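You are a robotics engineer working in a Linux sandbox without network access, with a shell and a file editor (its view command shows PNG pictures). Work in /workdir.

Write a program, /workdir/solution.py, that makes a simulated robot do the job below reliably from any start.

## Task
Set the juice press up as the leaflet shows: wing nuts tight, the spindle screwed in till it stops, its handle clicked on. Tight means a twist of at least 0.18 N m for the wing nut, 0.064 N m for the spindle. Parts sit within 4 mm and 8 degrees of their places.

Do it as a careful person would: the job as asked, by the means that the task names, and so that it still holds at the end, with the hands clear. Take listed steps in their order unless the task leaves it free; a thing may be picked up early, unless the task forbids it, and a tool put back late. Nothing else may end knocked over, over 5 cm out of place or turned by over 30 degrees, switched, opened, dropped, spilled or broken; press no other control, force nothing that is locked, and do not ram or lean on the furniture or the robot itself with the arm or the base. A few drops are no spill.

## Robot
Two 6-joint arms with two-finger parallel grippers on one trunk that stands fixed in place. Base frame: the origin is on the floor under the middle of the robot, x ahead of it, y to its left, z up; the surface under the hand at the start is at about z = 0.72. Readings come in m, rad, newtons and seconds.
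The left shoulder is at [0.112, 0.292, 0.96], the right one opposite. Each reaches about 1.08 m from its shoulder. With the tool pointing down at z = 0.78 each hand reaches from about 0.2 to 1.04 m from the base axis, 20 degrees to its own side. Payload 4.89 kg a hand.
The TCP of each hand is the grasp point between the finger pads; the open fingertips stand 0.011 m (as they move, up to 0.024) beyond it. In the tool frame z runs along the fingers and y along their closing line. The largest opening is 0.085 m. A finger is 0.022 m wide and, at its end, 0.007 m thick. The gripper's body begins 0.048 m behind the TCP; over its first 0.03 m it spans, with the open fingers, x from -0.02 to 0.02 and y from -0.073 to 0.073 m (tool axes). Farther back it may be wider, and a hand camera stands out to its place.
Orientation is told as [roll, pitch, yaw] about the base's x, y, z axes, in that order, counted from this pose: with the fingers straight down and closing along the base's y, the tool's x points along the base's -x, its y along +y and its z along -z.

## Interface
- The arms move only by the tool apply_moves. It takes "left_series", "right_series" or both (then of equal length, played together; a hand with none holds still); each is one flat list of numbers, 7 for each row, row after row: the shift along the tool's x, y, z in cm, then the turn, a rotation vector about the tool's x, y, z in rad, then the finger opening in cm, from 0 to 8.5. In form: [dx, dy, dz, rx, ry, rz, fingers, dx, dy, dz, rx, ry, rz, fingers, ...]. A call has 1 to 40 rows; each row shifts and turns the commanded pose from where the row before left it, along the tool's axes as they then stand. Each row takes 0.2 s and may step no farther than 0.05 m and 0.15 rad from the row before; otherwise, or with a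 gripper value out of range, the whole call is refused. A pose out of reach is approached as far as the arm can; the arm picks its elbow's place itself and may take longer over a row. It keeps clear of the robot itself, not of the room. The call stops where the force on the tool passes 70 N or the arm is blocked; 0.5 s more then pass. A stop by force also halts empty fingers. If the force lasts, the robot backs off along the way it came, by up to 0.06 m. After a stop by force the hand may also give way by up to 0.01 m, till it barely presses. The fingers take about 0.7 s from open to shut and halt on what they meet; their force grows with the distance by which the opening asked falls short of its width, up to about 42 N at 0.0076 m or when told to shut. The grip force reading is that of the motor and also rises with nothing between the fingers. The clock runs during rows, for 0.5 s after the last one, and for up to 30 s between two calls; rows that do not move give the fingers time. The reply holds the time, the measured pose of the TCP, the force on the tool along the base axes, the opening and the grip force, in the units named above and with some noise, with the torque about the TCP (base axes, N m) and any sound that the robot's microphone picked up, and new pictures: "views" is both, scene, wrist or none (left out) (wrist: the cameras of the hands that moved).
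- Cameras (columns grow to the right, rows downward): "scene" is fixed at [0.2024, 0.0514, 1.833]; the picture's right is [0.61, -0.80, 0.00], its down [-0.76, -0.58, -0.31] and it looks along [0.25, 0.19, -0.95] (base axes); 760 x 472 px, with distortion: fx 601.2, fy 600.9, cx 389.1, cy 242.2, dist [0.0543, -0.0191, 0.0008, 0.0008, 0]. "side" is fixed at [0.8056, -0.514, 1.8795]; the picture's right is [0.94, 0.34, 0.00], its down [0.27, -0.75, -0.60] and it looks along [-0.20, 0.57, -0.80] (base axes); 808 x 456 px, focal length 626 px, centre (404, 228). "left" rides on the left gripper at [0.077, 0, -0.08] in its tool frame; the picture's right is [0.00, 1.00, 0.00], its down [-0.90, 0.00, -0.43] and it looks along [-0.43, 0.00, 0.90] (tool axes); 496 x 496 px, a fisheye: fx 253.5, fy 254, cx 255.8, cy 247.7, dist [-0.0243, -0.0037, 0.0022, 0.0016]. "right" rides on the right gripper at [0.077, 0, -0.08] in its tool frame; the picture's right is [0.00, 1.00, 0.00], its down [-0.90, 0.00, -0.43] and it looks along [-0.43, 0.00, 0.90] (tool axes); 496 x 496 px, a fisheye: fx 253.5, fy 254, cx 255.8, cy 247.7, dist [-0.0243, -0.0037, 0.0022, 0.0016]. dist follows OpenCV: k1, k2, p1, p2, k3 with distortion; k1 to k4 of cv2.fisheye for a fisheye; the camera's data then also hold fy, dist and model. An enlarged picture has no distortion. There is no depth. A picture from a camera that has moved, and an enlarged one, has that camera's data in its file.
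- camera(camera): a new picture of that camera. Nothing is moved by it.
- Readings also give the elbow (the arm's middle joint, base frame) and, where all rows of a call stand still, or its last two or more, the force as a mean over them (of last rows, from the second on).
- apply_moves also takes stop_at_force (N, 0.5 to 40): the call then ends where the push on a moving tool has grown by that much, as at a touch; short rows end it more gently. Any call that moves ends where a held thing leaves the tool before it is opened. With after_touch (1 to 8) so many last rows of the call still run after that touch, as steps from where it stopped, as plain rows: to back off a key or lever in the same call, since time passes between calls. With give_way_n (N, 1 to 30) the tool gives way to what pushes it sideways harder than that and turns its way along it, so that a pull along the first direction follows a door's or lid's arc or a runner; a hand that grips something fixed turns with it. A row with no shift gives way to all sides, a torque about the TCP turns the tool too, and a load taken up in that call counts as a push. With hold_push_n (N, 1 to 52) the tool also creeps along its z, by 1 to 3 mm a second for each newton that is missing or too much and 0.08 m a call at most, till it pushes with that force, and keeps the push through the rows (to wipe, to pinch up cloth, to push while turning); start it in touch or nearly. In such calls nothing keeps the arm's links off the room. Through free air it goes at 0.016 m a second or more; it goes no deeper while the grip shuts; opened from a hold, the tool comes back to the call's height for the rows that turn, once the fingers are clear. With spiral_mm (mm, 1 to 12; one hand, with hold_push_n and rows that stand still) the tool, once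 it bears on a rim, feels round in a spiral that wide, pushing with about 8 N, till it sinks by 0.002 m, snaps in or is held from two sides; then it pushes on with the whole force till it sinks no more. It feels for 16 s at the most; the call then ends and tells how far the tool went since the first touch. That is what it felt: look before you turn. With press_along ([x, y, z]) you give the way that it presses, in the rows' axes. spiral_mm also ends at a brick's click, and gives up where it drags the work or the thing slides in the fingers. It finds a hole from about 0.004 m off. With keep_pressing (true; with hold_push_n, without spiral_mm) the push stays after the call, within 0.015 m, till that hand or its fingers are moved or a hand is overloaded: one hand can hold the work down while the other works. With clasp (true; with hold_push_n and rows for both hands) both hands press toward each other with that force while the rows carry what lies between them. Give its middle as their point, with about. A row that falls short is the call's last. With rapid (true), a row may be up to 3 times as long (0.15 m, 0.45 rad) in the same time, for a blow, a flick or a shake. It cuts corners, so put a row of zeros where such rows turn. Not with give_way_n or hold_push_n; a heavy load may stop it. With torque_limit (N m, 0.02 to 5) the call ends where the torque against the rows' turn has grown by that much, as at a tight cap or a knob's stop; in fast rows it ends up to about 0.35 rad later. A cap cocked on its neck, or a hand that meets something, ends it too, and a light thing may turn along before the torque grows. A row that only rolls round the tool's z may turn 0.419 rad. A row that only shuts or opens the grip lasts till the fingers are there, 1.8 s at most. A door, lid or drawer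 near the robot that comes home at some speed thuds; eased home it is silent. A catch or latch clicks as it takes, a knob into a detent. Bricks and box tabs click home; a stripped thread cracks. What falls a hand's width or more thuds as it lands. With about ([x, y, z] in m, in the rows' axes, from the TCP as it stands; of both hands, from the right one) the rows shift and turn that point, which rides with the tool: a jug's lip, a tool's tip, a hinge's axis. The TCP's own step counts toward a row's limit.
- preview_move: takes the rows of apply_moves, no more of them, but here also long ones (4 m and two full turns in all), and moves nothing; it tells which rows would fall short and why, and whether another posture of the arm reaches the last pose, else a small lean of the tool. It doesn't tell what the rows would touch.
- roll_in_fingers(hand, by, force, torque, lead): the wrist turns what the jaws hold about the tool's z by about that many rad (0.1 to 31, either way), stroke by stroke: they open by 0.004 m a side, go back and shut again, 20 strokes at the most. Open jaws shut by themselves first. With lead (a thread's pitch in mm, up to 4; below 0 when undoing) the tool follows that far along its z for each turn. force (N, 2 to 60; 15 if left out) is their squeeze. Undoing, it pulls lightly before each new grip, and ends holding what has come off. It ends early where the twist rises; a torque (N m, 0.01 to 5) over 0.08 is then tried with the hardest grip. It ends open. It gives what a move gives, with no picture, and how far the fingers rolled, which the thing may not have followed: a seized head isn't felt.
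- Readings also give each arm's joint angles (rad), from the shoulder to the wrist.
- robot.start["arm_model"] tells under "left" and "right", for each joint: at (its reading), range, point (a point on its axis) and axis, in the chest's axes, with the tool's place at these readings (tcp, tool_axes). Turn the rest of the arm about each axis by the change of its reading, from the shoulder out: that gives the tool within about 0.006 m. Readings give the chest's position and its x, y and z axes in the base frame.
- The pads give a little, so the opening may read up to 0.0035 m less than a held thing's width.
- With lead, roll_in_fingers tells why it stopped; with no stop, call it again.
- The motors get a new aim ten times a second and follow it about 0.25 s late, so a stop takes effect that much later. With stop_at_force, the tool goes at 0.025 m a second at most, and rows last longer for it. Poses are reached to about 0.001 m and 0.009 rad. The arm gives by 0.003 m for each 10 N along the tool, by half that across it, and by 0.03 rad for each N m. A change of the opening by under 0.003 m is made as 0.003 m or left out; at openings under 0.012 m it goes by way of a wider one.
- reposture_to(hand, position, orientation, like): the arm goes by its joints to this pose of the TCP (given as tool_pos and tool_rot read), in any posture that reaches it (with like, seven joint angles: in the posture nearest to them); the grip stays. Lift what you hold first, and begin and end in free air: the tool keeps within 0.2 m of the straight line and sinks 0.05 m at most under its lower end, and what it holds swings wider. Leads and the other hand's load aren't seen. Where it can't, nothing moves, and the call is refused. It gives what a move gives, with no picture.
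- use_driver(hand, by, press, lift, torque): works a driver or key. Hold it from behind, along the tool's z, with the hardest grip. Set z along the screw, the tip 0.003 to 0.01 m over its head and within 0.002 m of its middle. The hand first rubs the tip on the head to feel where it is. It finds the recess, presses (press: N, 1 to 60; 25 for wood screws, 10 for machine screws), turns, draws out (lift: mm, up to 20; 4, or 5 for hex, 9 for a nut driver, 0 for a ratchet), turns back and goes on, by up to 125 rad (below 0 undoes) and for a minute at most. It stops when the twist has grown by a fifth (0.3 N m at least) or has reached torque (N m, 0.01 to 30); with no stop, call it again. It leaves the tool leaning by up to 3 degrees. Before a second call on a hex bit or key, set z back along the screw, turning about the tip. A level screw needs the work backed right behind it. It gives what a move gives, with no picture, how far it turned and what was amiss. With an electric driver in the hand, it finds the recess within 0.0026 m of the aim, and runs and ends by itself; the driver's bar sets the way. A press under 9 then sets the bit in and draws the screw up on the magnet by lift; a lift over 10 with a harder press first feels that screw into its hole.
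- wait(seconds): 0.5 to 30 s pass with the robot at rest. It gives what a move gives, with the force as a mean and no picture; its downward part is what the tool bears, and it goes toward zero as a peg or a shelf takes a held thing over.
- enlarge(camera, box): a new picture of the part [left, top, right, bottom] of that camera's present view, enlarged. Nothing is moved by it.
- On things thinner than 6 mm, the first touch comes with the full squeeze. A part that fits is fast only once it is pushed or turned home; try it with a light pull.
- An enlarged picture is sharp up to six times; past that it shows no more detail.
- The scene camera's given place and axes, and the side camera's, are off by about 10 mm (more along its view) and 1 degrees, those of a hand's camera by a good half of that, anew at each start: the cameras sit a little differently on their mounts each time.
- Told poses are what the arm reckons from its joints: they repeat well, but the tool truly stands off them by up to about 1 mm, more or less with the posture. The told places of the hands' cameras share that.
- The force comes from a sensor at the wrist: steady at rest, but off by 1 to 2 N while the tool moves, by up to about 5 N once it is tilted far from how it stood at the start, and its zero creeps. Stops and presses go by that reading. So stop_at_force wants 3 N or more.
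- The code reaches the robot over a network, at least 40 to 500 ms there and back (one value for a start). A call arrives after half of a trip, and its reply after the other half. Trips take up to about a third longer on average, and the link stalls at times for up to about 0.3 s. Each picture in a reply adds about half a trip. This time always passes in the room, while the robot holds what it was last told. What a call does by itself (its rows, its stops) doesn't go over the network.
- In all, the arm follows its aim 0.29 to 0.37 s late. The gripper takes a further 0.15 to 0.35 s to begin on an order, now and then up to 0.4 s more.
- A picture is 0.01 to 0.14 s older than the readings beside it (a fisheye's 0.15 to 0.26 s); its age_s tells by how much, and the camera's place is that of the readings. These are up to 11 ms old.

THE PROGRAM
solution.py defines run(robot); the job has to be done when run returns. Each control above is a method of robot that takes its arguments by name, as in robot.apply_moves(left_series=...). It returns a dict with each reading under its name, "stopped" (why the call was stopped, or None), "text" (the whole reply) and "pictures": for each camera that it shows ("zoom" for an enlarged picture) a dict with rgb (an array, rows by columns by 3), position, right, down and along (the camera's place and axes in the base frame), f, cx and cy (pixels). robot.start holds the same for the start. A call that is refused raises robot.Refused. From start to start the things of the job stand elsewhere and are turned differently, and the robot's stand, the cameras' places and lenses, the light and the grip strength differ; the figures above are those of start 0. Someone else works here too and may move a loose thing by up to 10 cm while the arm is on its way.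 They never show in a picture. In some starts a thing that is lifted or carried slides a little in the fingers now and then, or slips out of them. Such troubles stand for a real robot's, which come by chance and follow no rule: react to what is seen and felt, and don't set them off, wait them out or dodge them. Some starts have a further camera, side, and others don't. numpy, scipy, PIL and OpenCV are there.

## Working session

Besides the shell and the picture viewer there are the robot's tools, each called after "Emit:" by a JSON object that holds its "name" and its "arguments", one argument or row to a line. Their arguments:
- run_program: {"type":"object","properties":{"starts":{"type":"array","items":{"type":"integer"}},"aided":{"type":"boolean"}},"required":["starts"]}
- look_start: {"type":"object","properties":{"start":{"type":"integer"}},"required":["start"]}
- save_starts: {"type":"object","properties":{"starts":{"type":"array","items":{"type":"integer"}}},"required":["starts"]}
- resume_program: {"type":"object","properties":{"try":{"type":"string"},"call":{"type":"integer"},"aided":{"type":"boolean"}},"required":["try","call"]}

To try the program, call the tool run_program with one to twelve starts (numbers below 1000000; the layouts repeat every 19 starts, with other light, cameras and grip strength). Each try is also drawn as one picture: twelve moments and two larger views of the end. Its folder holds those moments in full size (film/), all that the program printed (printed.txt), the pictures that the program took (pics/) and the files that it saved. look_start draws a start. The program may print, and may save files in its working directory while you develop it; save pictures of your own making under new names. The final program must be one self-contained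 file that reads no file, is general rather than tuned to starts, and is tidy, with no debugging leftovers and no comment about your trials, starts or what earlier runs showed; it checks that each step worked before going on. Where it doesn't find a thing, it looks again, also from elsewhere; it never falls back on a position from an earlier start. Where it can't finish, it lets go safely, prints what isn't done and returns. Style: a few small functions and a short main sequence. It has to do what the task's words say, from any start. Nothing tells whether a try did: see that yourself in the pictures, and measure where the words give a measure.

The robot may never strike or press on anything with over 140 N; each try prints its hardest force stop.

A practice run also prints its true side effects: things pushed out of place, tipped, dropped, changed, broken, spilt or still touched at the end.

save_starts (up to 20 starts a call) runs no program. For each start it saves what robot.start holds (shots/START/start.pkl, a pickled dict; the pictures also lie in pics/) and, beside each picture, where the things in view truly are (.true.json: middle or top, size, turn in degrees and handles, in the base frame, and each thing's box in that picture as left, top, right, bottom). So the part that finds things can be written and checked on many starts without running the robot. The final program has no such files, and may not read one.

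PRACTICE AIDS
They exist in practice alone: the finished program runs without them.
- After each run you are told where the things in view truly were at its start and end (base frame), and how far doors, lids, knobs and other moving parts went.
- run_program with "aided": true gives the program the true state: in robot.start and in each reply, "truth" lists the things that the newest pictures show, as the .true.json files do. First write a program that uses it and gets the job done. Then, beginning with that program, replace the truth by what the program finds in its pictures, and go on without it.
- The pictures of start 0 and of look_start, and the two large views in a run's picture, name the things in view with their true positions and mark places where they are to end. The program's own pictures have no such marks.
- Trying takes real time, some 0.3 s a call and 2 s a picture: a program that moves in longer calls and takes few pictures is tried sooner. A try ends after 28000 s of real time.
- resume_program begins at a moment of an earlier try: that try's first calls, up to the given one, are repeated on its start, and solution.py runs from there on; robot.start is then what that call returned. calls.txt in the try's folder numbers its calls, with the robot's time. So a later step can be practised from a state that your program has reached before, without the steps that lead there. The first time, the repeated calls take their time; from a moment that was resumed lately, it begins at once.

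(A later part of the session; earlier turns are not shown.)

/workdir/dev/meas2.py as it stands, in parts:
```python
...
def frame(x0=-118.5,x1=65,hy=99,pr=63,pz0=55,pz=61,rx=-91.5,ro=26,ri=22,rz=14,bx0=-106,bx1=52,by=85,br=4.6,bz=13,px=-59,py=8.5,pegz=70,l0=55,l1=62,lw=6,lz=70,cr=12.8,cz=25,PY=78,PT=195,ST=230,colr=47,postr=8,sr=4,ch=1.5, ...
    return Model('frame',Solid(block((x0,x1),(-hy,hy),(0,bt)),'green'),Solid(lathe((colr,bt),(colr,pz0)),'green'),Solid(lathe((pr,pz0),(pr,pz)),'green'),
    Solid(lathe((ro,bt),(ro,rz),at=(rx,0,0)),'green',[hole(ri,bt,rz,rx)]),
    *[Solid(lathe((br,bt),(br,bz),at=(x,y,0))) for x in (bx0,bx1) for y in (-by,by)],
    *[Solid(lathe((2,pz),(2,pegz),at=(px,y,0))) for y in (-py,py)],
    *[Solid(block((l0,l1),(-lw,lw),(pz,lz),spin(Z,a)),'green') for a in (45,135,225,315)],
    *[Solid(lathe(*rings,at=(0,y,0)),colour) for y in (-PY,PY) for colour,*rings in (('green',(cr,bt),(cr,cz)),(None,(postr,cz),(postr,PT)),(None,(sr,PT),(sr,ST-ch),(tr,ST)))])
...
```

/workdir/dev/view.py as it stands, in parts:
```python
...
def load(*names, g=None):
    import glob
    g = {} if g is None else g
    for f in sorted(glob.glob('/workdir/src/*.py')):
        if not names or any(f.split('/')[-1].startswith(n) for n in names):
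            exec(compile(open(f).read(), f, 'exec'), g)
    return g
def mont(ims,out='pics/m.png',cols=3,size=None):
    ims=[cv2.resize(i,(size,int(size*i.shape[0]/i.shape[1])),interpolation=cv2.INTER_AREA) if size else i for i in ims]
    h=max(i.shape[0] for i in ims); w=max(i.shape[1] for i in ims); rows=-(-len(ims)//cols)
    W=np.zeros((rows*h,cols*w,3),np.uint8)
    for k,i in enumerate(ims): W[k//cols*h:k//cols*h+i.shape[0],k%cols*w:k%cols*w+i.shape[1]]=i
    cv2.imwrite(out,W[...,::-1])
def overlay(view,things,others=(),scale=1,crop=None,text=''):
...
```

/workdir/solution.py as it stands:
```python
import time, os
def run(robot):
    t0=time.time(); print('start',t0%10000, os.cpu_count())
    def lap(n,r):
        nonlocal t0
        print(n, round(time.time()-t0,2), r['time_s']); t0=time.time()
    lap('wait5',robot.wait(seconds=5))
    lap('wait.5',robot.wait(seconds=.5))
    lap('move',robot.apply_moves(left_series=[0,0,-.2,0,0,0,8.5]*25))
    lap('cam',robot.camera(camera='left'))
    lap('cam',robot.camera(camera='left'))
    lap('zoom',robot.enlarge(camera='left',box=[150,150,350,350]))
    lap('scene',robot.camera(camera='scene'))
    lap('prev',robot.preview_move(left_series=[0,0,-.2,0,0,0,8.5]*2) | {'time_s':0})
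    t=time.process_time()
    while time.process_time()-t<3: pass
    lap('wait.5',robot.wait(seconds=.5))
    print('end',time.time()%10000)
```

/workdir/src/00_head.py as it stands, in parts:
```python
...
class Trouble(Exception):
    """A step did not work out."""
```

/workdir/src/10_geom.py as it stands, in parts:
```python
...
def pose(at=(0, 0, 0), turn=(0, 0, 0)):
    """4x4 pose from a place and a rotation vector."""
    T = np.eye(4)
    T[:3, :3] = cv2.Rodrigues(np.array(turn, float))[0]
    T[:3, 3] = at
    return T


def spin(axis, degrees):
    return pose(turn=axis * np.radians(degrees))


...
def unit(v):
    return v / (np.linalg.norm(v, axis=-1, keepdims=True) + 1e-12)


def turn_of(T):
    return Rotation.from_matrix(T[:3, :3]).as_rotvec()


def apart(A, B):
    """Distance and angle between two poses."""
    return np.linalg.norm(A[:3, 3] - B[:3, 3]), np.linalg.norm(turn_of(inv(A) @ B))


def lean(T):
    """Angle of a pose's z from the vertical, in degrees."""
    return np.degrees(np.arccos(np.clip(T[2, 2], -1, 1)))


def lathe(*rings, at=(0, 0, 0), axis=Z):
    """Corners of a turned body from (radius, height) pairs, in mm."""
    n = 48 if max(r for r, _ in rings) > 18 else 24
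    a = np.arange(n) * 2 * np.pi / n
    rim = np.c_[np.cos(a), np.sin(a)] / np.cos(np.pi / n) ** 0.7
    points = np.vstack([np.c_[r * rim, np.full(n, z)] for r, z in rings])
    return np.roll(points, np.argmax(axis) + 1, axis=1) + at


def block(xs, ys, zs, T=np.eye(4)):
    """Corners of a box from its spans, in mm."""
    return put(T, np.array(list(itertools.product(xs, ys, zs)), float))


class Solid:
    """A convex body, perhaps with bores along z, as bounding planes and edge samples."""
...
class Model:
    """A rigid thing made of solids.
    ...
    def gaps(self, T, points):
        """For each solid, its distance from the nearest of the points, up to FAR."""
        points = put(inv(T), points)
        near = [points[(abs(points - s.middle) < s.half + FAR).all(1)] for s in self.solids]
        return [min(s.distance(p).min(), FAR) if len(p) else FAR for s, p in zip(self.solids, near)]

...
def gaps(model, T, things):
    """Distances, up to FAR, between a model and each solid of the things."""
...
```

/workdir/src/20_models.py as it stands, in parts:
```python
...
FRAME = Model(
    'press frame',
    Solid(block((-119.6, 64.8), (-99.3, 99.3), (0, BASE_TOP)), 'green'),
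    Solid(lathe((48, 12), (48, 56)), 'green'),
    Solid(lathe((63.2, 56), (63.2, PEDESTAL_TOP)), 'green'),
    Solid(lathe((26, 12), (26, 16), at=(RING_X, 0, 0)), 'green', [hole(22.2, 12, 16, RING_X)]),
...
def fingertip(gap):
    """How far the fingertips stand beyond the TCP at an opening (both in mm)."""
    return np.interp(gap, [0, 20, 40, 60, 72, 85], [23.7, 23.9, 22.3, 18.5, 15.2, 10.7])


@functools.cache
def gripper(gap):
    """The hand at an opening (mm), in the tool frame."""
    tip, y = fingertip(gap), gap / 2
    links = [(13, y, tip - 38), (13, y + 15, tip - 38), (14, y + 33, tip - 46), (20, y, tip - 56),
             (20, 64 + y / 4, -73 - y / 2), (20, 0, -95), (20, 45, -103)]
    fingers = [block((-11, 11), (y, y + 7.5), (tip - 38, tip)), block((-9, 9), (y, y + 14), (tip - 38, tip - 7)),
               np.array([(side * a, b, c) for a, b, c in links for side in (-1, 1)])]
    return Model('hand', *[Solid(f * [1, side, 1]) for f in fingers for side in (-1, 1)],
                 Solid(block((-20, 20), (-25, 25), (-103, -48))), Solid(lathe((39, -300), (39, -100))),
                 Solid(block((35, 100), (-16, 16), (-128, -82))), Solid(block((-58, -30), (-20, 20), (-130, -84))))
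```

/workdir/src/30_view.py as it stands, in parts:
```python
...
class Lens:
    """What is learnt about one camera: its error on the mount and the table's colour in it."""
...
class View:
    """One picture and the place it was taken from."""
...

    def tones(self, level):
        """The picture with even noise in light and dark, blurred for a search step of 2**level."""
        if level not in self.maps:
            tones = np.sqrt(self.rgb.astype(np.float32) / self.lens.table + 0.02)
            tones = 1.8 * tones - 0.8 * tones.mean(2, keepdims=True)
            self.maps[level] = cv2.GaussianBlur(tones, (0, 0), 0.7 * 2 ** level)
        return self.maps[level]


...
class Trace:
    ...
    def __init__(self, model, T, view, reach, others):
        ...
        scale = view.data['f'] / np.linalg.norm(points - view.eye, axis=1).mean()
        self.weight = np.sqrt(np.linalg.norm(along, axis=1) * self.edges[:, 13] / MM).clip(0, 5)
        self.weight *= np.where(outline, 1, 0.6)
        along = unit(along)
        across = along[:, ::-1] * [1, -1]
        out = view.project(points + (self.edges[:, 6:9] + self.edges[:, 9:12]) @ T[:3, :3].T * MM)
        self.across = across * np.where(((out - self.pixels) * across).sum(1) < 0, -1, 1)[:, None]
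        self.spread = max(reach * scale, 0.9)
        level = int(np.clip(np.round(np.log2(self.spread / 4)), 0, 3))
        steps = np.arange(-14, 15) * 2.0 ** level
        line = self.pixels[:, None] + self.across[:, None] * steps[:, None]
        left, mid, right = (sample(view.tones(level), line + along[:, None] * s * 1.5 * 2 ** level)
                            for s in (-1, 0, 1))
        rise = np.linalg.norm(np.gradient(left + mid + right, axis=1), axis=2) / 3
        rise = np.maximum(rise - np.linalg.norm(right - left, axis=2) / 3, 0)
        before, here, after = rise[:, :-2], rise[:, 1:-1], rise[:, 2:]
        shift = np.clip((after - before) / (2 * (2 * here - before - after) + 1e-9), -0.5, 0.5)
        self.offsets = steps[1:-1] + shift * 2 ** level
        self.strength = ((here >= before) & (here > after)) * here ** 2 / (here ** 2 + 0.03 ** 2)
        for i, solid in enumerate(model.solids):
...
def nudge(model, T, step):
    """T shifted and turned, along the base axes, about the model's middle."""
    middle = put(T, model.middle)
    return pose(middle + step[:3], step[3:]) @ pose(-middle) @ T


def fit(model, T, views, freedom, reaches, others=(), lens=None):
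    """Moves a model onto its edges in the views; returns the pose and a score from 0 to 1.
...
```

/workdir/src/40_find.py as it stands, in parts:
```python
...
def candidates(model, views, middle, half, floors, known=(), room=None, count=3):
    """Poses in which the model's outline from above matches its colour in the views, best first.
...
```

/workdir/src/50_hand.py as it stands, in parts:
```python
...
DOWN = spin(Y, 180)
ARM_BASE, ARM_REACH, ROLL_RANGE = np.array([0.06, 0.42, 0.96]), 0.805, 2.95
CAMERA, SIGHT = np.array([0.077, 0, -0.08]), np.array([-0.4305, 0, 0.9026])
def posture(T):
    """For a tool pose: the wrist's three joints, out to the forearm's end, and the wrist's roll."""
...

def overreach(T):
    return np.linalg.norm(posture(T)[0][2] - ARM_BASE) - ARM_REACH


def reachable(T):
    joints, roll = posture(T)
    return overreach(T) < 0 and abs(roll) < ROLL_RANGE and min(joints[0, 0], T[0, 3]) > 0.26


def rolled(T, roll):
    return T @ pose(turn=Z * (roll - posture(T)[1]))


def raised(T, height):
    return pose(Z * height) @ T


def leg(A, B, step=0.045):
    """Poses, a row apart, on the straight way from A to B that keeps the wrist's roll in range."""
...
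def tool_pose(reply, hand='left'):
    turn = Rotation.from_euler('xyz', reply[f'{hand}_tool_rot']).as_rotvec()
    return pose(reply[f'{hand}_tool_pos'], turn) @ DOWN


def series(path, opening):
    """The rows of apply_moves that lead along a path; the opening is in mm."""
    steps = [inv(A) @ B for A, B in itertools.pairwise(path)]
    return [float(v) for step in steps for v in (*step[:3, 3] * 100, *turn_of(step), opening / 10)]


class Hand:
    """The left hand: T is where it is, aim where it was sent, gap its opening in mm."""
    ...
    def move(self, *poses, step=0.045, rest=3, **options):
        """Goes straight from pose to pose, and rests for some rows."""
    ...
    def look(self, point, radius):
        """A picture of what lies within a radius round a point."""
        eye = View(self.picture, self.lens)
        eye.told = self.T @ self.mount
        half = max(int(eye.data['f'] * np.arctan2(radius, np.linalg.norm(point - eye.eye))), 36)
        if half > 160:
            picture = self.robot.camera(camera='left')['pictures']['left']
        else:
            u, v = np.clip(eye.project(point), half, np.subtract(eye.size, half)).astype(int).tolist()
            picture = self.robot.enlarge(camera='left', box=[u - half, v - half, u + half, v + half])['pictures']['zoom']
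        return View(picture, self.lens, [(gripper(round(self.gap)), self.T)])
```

```bash
cd /workdir && df -h . | tail -1 && python - <<'EOF'
p='src/50_hand.py'; s=open(p).read()
s=s.replace('''def overreach(T):''','''def forearm(T):
    """Points in the wrist's joints and along the forearm."""
    joints = posture(T)[0]
    way, length = unit(joints[2] - ARM_BASE), np.linalg.norm(joints[2] - ARM_BASE)
    along = min((0.425 ** 2 + length ** 2 - 0.392 ** 2) / (2 * length), 0.425)
    elbow = ARM_BASE + along * way + np.sqrt(0.425 ** 2 - along ** 2) * unit(Z - way[2] * way)
    return np.vstack([joints[0], np.linspace(joints[1], joints[2], 3), np.linspace(joints[2], elbow, 7)])


def overreach(T):''')
s=s.replace('''def rolled(T, roll):''','''def within_reach(T):
    """The pose, drawn level toward the shoulder as far as the arm needs."""
    for _ in range(6):
        T = pose(unit((ARM_BASE - T[:3, 3]) * [1, 1, 0]) * max(overreach(T) + 0.02, 0)) @ T
    return T


def gaze(yaw, slant):
    """The turn of the tool in which its camera looks toward yaw, this far off the vertical."""
    return spin(Z, yaw) @ spin(Y, 25.5 - slant) @ DOWN


def rolled(T, roll):''')
open(p,'w').write(s)
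EOF
cat > src/60_cell.py <<'EOF'
# ---------------------------------------------------------------- the workplace

TURNS = [spin(Z, a) @ spin(Y, tilt) @ spin(Z, yaw - a) @ DOWN for tilt in (0, 13, 26, 39, 52)
         for a in range(0, 360 if tilt else 1, 30) for yaw in range(0, 360, 30)]


class Part:
    """A thing and its pose, if known. hold is its pose in the tool frame while it is held."""

    def __init__(self, model):
        self.model, self.T, self.hold, self.seated = model, None, None, False

    @property
    def middle(self):
        return put(self.T, self.model.middle)


class Cell:
    """All that is known to stand on the bench, and the ways of the hand among it."""

    def __init__(self, robot):
        self.robot, self.hand, self.held = robot, Hand(robot), None
        self.parts = [Part(model) for model in (
            FRAME, BOARD, BEAM, PAN, BASKET, PLATE, BEAKER, SPINDLE, DISC, HANDLE, NUT, NUT, WASHER, WASHER)]
        self.frame, self.board = self.parts[:2]

    @property
    def table(self):
        return self.frame.T[2, 3]

    def things(self, *without):
        """Models and poses of all that stands about."""
        things = [(p.model, p.T) for p in self.parts if p.T is not None and p not in (self.held, *without)]
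        return things if self.frame.T is None else [(BENCH, self.frame.T), *things]

    def room(self, T, opening, *without):
        """Gaps round the open hand at a tool pose; negative if the arm cannot go there."""
        things = self.things(*without)
        if not reachable(T) or any(m.distance(at, forearm(T)).min() < 0.075 for m, at in things[:2]):
            return np.array([-1.0])
        return gaps(gripper(round(opening)), T, things)

    def clearance(self, T):
        """The least gap round the hand, and round what it holds, at a tool pose."""
        least = self.room(T, self.hand.opening).min()
        return min(least, *gaps(self.held.model, T @ self.held.hold, self.things())) if self.held else least

    def route(self, B):
        """Waypoints to a tool pose: straight if that is clear, else up, across and down."""
        def clear(first, last, need):
            return all(self.clearance(T) >= need for T in leg(first, last, 0.025))
        A, floor = self.hand.aim, self.table + 0.12
        near = min(A[2, 3], B[2, 3]) > floor or np.linalg.norm((A - B)[:2, 3]) < 0.1
        if near and clear(A, B, min(self.clearance(A), self.clearance(B)) - MM):
            return [B]
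        for top in max(A[2, 3], B[2, 3], floor + 0.02) + np.arange(0, 0.32, 0.03):
            over = [within_reach(raised(T, top - T[2, 3])) for T in (A, B)]
            for way in (over, [over[0], rolled(pose((0.45, self.frame.T[1, 3] - 0.1, top)) @ DOWN, 0), over[1]]):
                if (all(clear(*pair, FAR) for pair in itertools.pairwise(way))
                        and clear(A, over[0], min(self.clearance(A), 2 * MM) - MM) and clear(over[1], B, MM)):
                    return [*way, B]
        raise Trouble('there is no free way for the arm')

    def travel(self, B):
        stopped = self.hand.move(*self.route(B))
        if stopped or apart(self.hand.T, B)[0] > 5 * MM:
            raise Trouble(f'the arm did not arrive: {stopped}')

    def view(self, point, radius, distance, wish):
        """Pictures a point from a free pose, turned as nearly as wished as can be."""
        def unlike(turn):
            return apart(turn, wish)[1] + 2 * np.linalg.norm(put(turn, SIGHT) - put(wish, SIGHT))
        for turn in sorted([wish, *TURNS], key=unlike):
            T = pose(point - put(turn, CAMERA + distance * SIGHT)) @ turn
            if put(turn, SIGHT)[2] < -0.6 and self.clearance(T) >= FAR:
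                self.travel(T)
                return self.hand.look(point, radius)
        raise Trouble('there is no free place to look from')


EOF
cat > src/70_survey.py <<'EOF'
# ---------------------------------------------------------------- finding the press and its parts

def freedom(across, up, tilt, yaw):
    """How far a pose may be off, from mm and degrees."""
    return np.r_[np.array([across, across, up]) * MM, np.radians([tilt, tilt, yaw])]


def park_right_hand(robot):
    T = tool_pose(robot.start, 'right')
    path = [pose(at) @ DOWN for at in np.linspace(T[:3, 3], (0.42, -0.48, 1.15), 16)]
    if robot.apply_moves(right_series=series([T, *path[1:]], 85))['stopped']:
        raise Trouble('the right arm could not be moved aside')


def find_frame(cell):
    """Looks over the table, from several places if need be, for the press frame."""
    hand = cell.hand
    for x, y, yaw in ((0.45, 0.22, 0), (0.55, 0.1, 20), (0.45, 0.0, -20), (0.65, 0.25, 0)):
        hand.move(pose((x, y, 1.16)) @ gaze(yaw, 15))
        ahead = np.array([x + 0.2, y, 0.72])
        for T, _ in candidates(FRAME, [hand.look(ahead, 1)], ahead, 0.35, [ahead[2]], count=2):
            middle = put(T, FRAME.middle)
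            view = hand.look(middle, 0.22)
            T, score = max((fit(FRAME, nudge(FRAME, T, np.r_[0, 0, 0, Z * quarter * np.pi / 2]), [view],
                                freedom(25, 10, 1, 8), np.array([20, 12, 8, 5, 3, 2, 1]) * MM)
                            for quarter in range(4)), key=lambda found: found[1])
            if score > 0.3:
                cell.frame.T = T
                return view
    raise Trouble('the press frame was not found')


def survey(cell):
    """Pictures of the whole work area; those of the frame also calibrate the hand camera."""
    views = [find_frame(cell)]
    for at, radius, distance, yaw, slant in (
            ((-20, 0, 90), 170, 370, -80, 30), ((-220, 180, 0), 210, 460, 0, 5),
            ((-20, 0, 90), 170, 330, 0, 48), ((-220, -190, 0), 210, 460, 0, 5),
            ((20, -190, 0), 210, 460, 45, 5), ((-20, 0, 90), 170, 450, 90, 35),
            ((-20, 0, 90), 170, 330, 155, 5), ((20, 190, 0), 210, 460, 70, 10)):
        views.append(cell.view(put(cell.frame.T, np.array(at) * MM), radius * MM, distance * MM, gaze(yaw, slant)))
    for reaches in ([8, 6, 4, 3, 2], [1.5, 1, 0.7, 0.5]):
        cell.frame.T, score = fit(FRAME, cell.frame.T, views, freedom(15, 10, 0.5, 3), np.array(reaches) * MM,
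                                  lens=cell.hand.lens)
    return views, score


EOF
cat > dev/hooks.py <<'EOF'
# ======== dev hooks
import pickle, time, traceback
LOG = []; TRUTH = {}; NOTES = open('notes.txt', 'w'); CALLS = [0]; CLOCK = [0]
def say(*a):
    print(f'[{CALLS[0]} {CLOCK[0]:.0f}s]', *[np.round(x, 4).tolist() if isinstance(x, (np.ndarray, float)) else x for x in a], file=NOTES, flush=True)
class Logged:
    def __init__(s, robot):
        s._r = robot; s.start = robot.start; s.Refused = robot.Refused
        s.keep('start', {}, robot.start)
    def keep(s, name, k, r):
        CLOCK[0] = r.get('time_s', CLOCK[0])
        for t in r.get('truth') or []: TRUTH[(t['name'], tuple(np.round(t.get('middle', t.get('centre', (0, 0, 0)))[:2], 2)))] = t
        d = dict(r); d['pictures'] = {c: dict(p, rgb=cv2.imencode('.png', p['rgb'], [cv2.IMWRITE_PNG_COMPRESSION, 1])[1]) for c, p in (r.get('pictures') or {}).items()}
        with open('log.pkl', 'ab') as f: pickle.dump((CALLS[0], name, k, d), f)
    def __getattr__(s, name):
        def call(**k):
            r = getattr(s._r, name)(**k); CALLS[0] += 1; s.keep(name, k, r); return r
        return call
def record(tag, **k):
    with open('rec.pkl', 'ab') as f: pickle.dump((CALLS[0], tag, k), f)
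_look = Hand.look
def look(self, point, radius):
    v = _look(self, point, radius); v.call = CALLS[0]
    record('look', T=self.T, gap=self.gap, point=point, radius=radius); return v
Hand.look = look
EOF
cat > dev/build.py <<'EOF'
import sys, glob
src=''.join(open(f).read() for f in sorted(glob.glob('/workdir/src/*.py'))).rstrip('\n')+'\n'
for f in sys.argv[1:]: src+='\n\n'+open(f).read()
compile(src,'solution.py','exec'); open('/workdir/solution.py','w').write(src); print(src.count('\n'),'lines')
EOF
cat > dev/exp3.py <<'EOF'
def run(robot):
    robot = Logged(robot); cell = Cell(robot)
    try:
        park_right_hand(robot)
        views, score = survey(cell)
        record('survey', F=cell.frame.T, error=cell.hand.lens.error, score=score)
        say('frame', cell.frame.T[:3, 3], turn_of(cell.frame.T), score, cell.hand.lens.error[:3, 3], turn_of(cell.hand.lens.error))
        names = {'juice beaker': BEAKER, 'juice pan': PAN, 'drain disc': DISC, 'press basket': BASKET, 'pressing plate': PLATE, 'cross beam': BEAM, 'washer': WASHER, 'wing nut': NUT, 'spindle': SPINDLE, 'press handle': HANDLE}
        todo = [(names[t['name']], np.array(t.get('middle', t.get('centre')))) for t in TRUTH.values() if t['name'] in names]
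        record('truth', truth=list(TRUTH.values()))
        while todo:
            todo.sort(key=lambda t: np.linalg.norm(t[1] - cell.hand.T[:3, 3]))
            m, p = todo.pop(0)
            for slant in (0, 35):
                record('closeup', name=m.name, p=p)
                cell.view(p, m.radius + 0.015, 0.26 + m.radius / 2, gaze(10, slant))
    except Exception:
        say(traceback.format_exc()); print('failed')
EOF
python dev/build.py dev/hooks.py dev/exp3.py; python - <<'EOF'
import sys,pickle,time,json,glob; sys.path.insert(0,'/workdir/dev')
from view import *
g=load(); globals().update(g)
L=pickle.load(open('/workdir/runs/004_start9/log.pkl','rb'))
for i in (3,5,8,12):
    r=L[i][3]; T=tool_pose(r); print(forearm(T)[-1].round(3), r['left_elbow'], round(posture(T)[1],3), r['left_joint angles'][-1])
print(json.load(open(glob.glob('/workdir/shots/3/pics/*scene.true.json')[0])).__repr__()[:500])
print([(m.name,len(m.skin)) for m in (FRAME,BENCH,BOARD,PAN,BASKET,gripper(40))])
EOF
```

```text
/dev/vda        252G  1.6G   80G   2% /
840 lines
[0.265 0.411 1.332] [0.266, 0.4061, 1.3322] -0.028 0.028
[-0.041  0.431  1.373] [-0.0419, 0.4211, 1.373] -0.075 0.075
[0.093 0.431 1.384] [0.0948, 0.4251, 1.384] 1.905 -1.904
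[0.048 0.421 1.385] [0.048, 0.414, 1.3849] -0.053 0.054
{'time_s': 0.0, 'things': [{'name': 'juice beaker', 'centre': [0.491, 0.372, 0.741], 'size': [0.044, 0.043, 0.042], 'yaw': -82.0, 'tilt': 0, 'foot_top_z': [0.72, 0.762], 'box': [329, 290, 352, 312]}, {'name': 'juice pan', 'centre': [0.718, 0.438, 0.732], 'size': [0.107, 0.134, 0.024], 'yaw': 83.0, 'tilt': 0, 'foot_top_z': [0.72, 0.744], 'box': [239, 193, 292, 255]}, {'name': 'drain disc', 'centre': [0.401, -0.04, 0.725], 'size': [0.059, 0.059, 0.01], 'yaw': -136.0, 'tilt': 0, 'foot_top_z': [0.72
[('press frame', 2168), ('bench', 1830), ('parts board', 550), ('pan', 742), ('basket', 1160), ('hand', 1976)]
```

Emit:
{"name": "run_program", "arguments": {
  "starts": [7],
  "aided": true
}}

```text
start 7: the program ran to its end; ended at 110 s after 68 calls; force stops 0; side effects: none; picture: runs/006_start7/film.png
truly, at the start (base frame, m): juice beaker middle [0.438, 0.496, 0.741], turned 45.0 degrees; juice pan middle [0.738, 0.434, 0.732], turned -80.0 degrees; drain disc middle [0.428, 0.103, 0.725], turned 45.0 degrees; press basket middle [0.52, 0.383, 0.757], turned 106.0 degrees; pressing plate middle [0.601, 0.496, 0.736], turned -180.0 degrees; cross beam middle [0.734, 0.087, 0.74], turned 40.0 degrees; washer middle [0.545, 0.032, 0.738], turned -90.0 degrees; washer middle [0.545, -0.033, 0.738], turned -90.0 degrees; wing nut middle [0.763, -0.027, 0.736], turned 144.0 degrees; wing nut middle [0.752, -0.089, 0.736], turned -125.0 degrees; spindle middle [0.635, -0.093, 0.784], turned -90.0 degrees; press handle middle [0.446, 0.236, 0.729], turned -144.0 degrees; cone sieve middle [0.62, -0.214, 0.76], turned 89.0 degrees; auger middle [0.54, -0.264, 0.76], turned -96.0 degrees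; mill seal middle [0.71, -0.19, 0.76], turned -13.0 degrees; parts board middle [0.668, -0.028, 0.74], turned -90.0 degrees
truly, at the end (base frame, m): juice beaker middle [0.438, 0.496, 0.741], turned 45.0 degrees; juice pan middle [0.738, 0.434, 0.732], turned -80.0 degrees; drain disc middle [0.428, 0.103, 0.725], turned 45.0 degrees; press basket middle [0.52, 0.383, 0.757], turned 106.0 degrees; pressing plate middle [0.601, 0.496, 0.736], turned -180.0 degrees; cross beam middle [0.734, 0.087, 0.74], turned 40.0 degrees; washer middle [0.545, 0.032, 0.738], turned -90.0 degrees; washer middle [0.545, -0.033, 0.738], turned -90.0 degrees; wing nut middle [0.763, -0.027, 0.736], turned 144.0 degrees; wing nut middle [0.752, -0.089, 0.736], turned -125.0 degrees; spindle middle [0.635, -0.093, 0.784], turned -90.0 degrees; press handle middle [0.446, 0.236, 0.729], turned -144.0 degrees; parts board middle [0.668, -0.028, 0.74], turned -90.0 degrees; mill seal middle [0.71, -0.19, 0.76], turned -13.0 degrees; cone sieve middle [0.62, -0.214, 0.76], turned 89.0 degrees; leaflet middle [0.934, 0.202, 0.853], turned -90.0 degrees
```

```bash
cd /workdir; cat runs/006_start7/notes.txt; tail -3 runs/006_start7/calls.txt | cut -c1-200
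```

```text
[20 36s] frame [0.6752, 0.2138, 0.7195] [0.0032, -0.0026, 0.0031] 0 [-0.0014, 0.0029, -0.0083] [0.0004, 0.0016, 0.0001]
66 106.0 s enlarge
67 109.5 s apply_moves
68 109.7 s enlarge
```

```bash
cd /workdir && python - <<'EOF'
p='src/20_models.py'; s=open(p).read()
i=s.index('@functools.cache')
s=s[:i]+'''@functools.cache
def jaws(gap):
    """The fingers and their links at an opening (mm), in the tool frame."""
    tip, y = fingertip(gap), gap / 2
    links = [(13, y, tip - 38), (13, y + 15, tip - 38), (14, y + 33, tip - 46), (20, y, tip - 56),
             (20, 64 + y / 4, -73 - y / 2), (20, 0, -95), (20, 45, -103)]
    finger = [block((-11, 11), (y, y + 7.5), (tip - 38, tip)), block((-9, 9), (y, y + 14), (tip - 38, tip - 7)),
              np.array([(side * a, b, c) for a, b, c in links for side in (-1, 1)])]
    return Model('jaws', *[Solid(f * [1, side, 1]) for f in finger for side in (-1, 1)])


HAND_BODY = [Solid(block((-20, 20), (-25, 25), (-103, -48))), Solid(lathe((39, -200), (39, -100))),
             Solid(block((35, 100), (-16, 16), (-128, -82))), Solid(block((-58, -30), (-20, 20), (-130, -84)))]


@functools.cache
def gripper(gap):
    """The whole hand with its camera."""
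    return Model('hand', *jaws(gap).solids, *HAND_BODY)


'''
open(p,'w').write(s)
p='src/50_hand.py'; s=open(p).read()
s=s.replace("[(gripper(round(self.gap)), self.T)]","[(jaws(round(self.gap)), self.T)]")
open(p,'w').write(s)
EOF
cat > dev/replay.py <<'EOF'
import sys,pickle,time,json,glob; sys.path.insert(0,'/workdir/dev')
from view import *
g=load(); globals().update({k:v for k,v in g.items() if not k.startswith('__')})
def stream(p):
    with open(p,'rb') as f:
        while True:
            try: yield pickle.load(f)
            except EOFError: return
class Run:
    def __init__(s,d):
        s.d=d=glob.glob(f'/workdir/runs/{d}*')[0]; s.log={c:(n,k,r) for c,n,k,r in stream(d+'/log.pkl')}; s.rec=list(stream(d+'/rec.pkl'))
        s.start=dict(s.log[0][2]); s.start['pictures']={c:s.dec(p) for c,p in s.start['pictures'].items()}
        s.lens=Lens(s.start['pictures']['left']) if 'left' in s.start['pictures'] else None
        for c,t,k in s.rec:
            if t=='survey': s.F=k['F']; s.lens.error=k['error']
            if t=='truth': s.truth=k['truth']
        s.looks={c:k for c,t,k in s.rec if t=='look'}
    def dec(s,p): return dict(p,rgb=cv2.imdecode(p['rgb'],1))
    def view(s,c):
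        k=s.looks[c]; p=s.dec(list(s.log[c][2]['pictures'].values())[0]); v=View(p,s.lens,[(jaws(round(k['gap'])),k['T'])]); v.call=c; v.tool=k['T']; return v
    def survey(s):
        e=[c for c,t,k in s.rec if t=='survey'][0]; return [s.view(c) for c in s.looks if c<=e][1:]
    def get(s,tag): return [(c,k) for c,t,k in s.rec if t==tag]
EOF
cat > /tmp/t.py <<'EOF'
exec(open('/workdir/dev/replay.py').read())
R=Run('006'); V=R.survey(); F=R.F; t=time.time()
for reaches in ([8, 6, 4, 3, 2], [1.5, 1, 0.7, 0.5]):
    F, score = fit(FRAME, F, V, freedom(15, 10, 0.5, 3), np.array(reaches) * MM, lens=R.lens)
    print(F[:3,3].round(4),turn_of(F).round(4),score,R.lens.error[:3,3].round(4),turn_of(R.lens.error).round(4),time.time()-t)
mont([overlay(v,[(FRAME,F)]) for v in V],cols=3,size=420)
EOF
python /tmp/t.py
```

```text
[0.6752 0.2135 0.7201] [ 0.0011 -0.0021  0.0029] 0.6983536275984069 [-0.0017  0.0045 -0.009 ] [ 0.0044  0.0019 -0.0006] 0.9209856986999512
[0.6752 0.2135 0.7202] [ 0.0013 -0.0022  0.0026] 0.5633840394975805 [-0.0017  0.0047 -0.0092] [ 0.0046  0.002  -0.0006] 1.2900733947753906
```

View /workdir/pics/m.png

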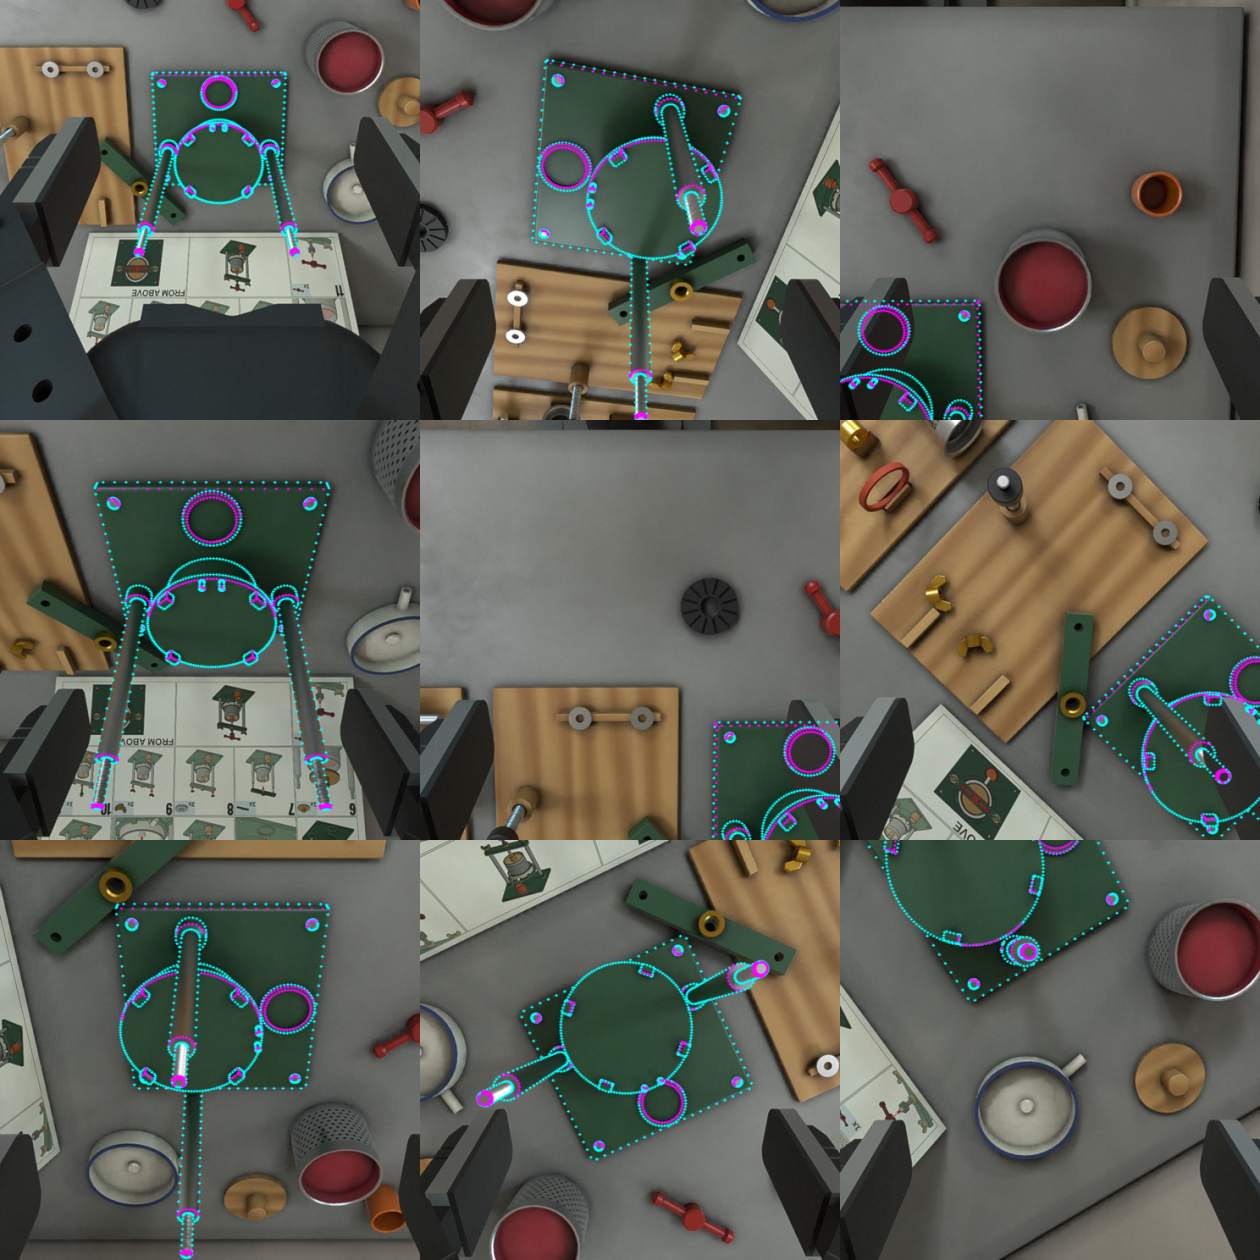

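```bash
cd /workdir && python - <<'EOF'
p='src/20_models.py'; s=open(p).read()
s=s.replace('''    return Model('jaws', *[Solid(f * [1, side, 1]) for f in finger for side in (-1, 1)])


HAND_BODY = [Solid(block((-20, 20), (-25, 25), (-103, -48))), Solid(lathe((39, -200), (39, -100))),
             Solid(block((35, 100), (-16, 16), (-128, -82))), Solid(block((-58, -30), (-20, 20), (-130, -84)))]
''','''    return Model('jaws', *[Solid(f * [1, side, 1]) for f in finger for side in (-1, 1)], PALM)


PALM = Solid(np.vstack([block((-20, 20), (-22, 22), (-103, -48)), block((-36, 36), (-22, 22), (-103, -62))]))
HAND_BODY = [Solid(lathe((39, -200), (39, -100))), Solid(block((35, 100), (-16, 16), (-128, -82))),
             Solid(block((-58, -30), (-20, 20), (-130, -84)))]
''').replace('"""The fingers and their links at','"""The palm, the fingers and their links at')
open(p,'w').write(s)
p='src/10_geom.py'; s=open(p).read()
s=s.replace('''def lathe(''','''def level(T):
    """The pose stood upright, by the least turn."""
    return pose(T[:3, 3], unit(np.cross(T[:3, 2], Z)) * np.radians(lean(T))) @ pose(turn=turn_of(T))


def lathe(''',1)
open(p,'w').write(s)
p='src/30_view.py'; s=open(p).read()
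s=s.replace('def tones(self, level)','def tones(self, octave)').replace('2**level','2**octave').replace('if level not in','if octave not in').replace('maps[level]','maps[octave]').replace('** level','** octave').replace('level = int','octave = int').replace('tones(level)','tones(octave)')
open(p,'w').write(s)
p='src/70_survey.py'; s=open(p).read()
s=s.replace("cell.frame.T = T\n","cell.frame.T = level(T)\n").replace("freedom(15, 10, 0.5, 3)","freedom(15, 10, 0, 3)")
open(p,'w').write(s)
EOF
grep -n "level" src/30_view.py; cat > /tmp/t.py <<'EOF'
exec(open('/workdir/dev/replay.py').read())
R=Run('006'); V=R.survey(); F=level(R.F); t=time.time()
for reaches in ([8, 6, 4, 3, 2], [1.5, 1, 0.7, 0.5]):
    F, score = fit(FRAME, F, V, freedom(15, 10, 0., 3), np.array(reaches) * MM, lens=R.lens)
    print(F[:3,3].round(4),turn_of(F).round(4),score,R.lens.error[:3,3].round(4),turn_of(R.lens.error).round(4),time.time()-t)
v=R.view(min(R.looks)); c=v.cover; v.cover=[]
mont([overlay(v,c,scale=2)],cols=1)
EOF
python /tmp/t.py; python dev/build.py dev/hooks.py dev/exp3.py
```

```text
[0.675  0.2133 0.72  ] [ 0.     -0.      0.0027] 0.6969510438987337 [-0.0018  0.0046 -0.009 ] [ 0.0047  0.002  -0.0007] 0.8012356758117676
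[0.675  0.2134 0.7202] [ 0.     -0.      0.0023] 0.555154018748999 [-0.0018  0.0047 -0.0093] [ 0.0049  0.0021 -0.0007] 1.1634690761566162
854 lines
```

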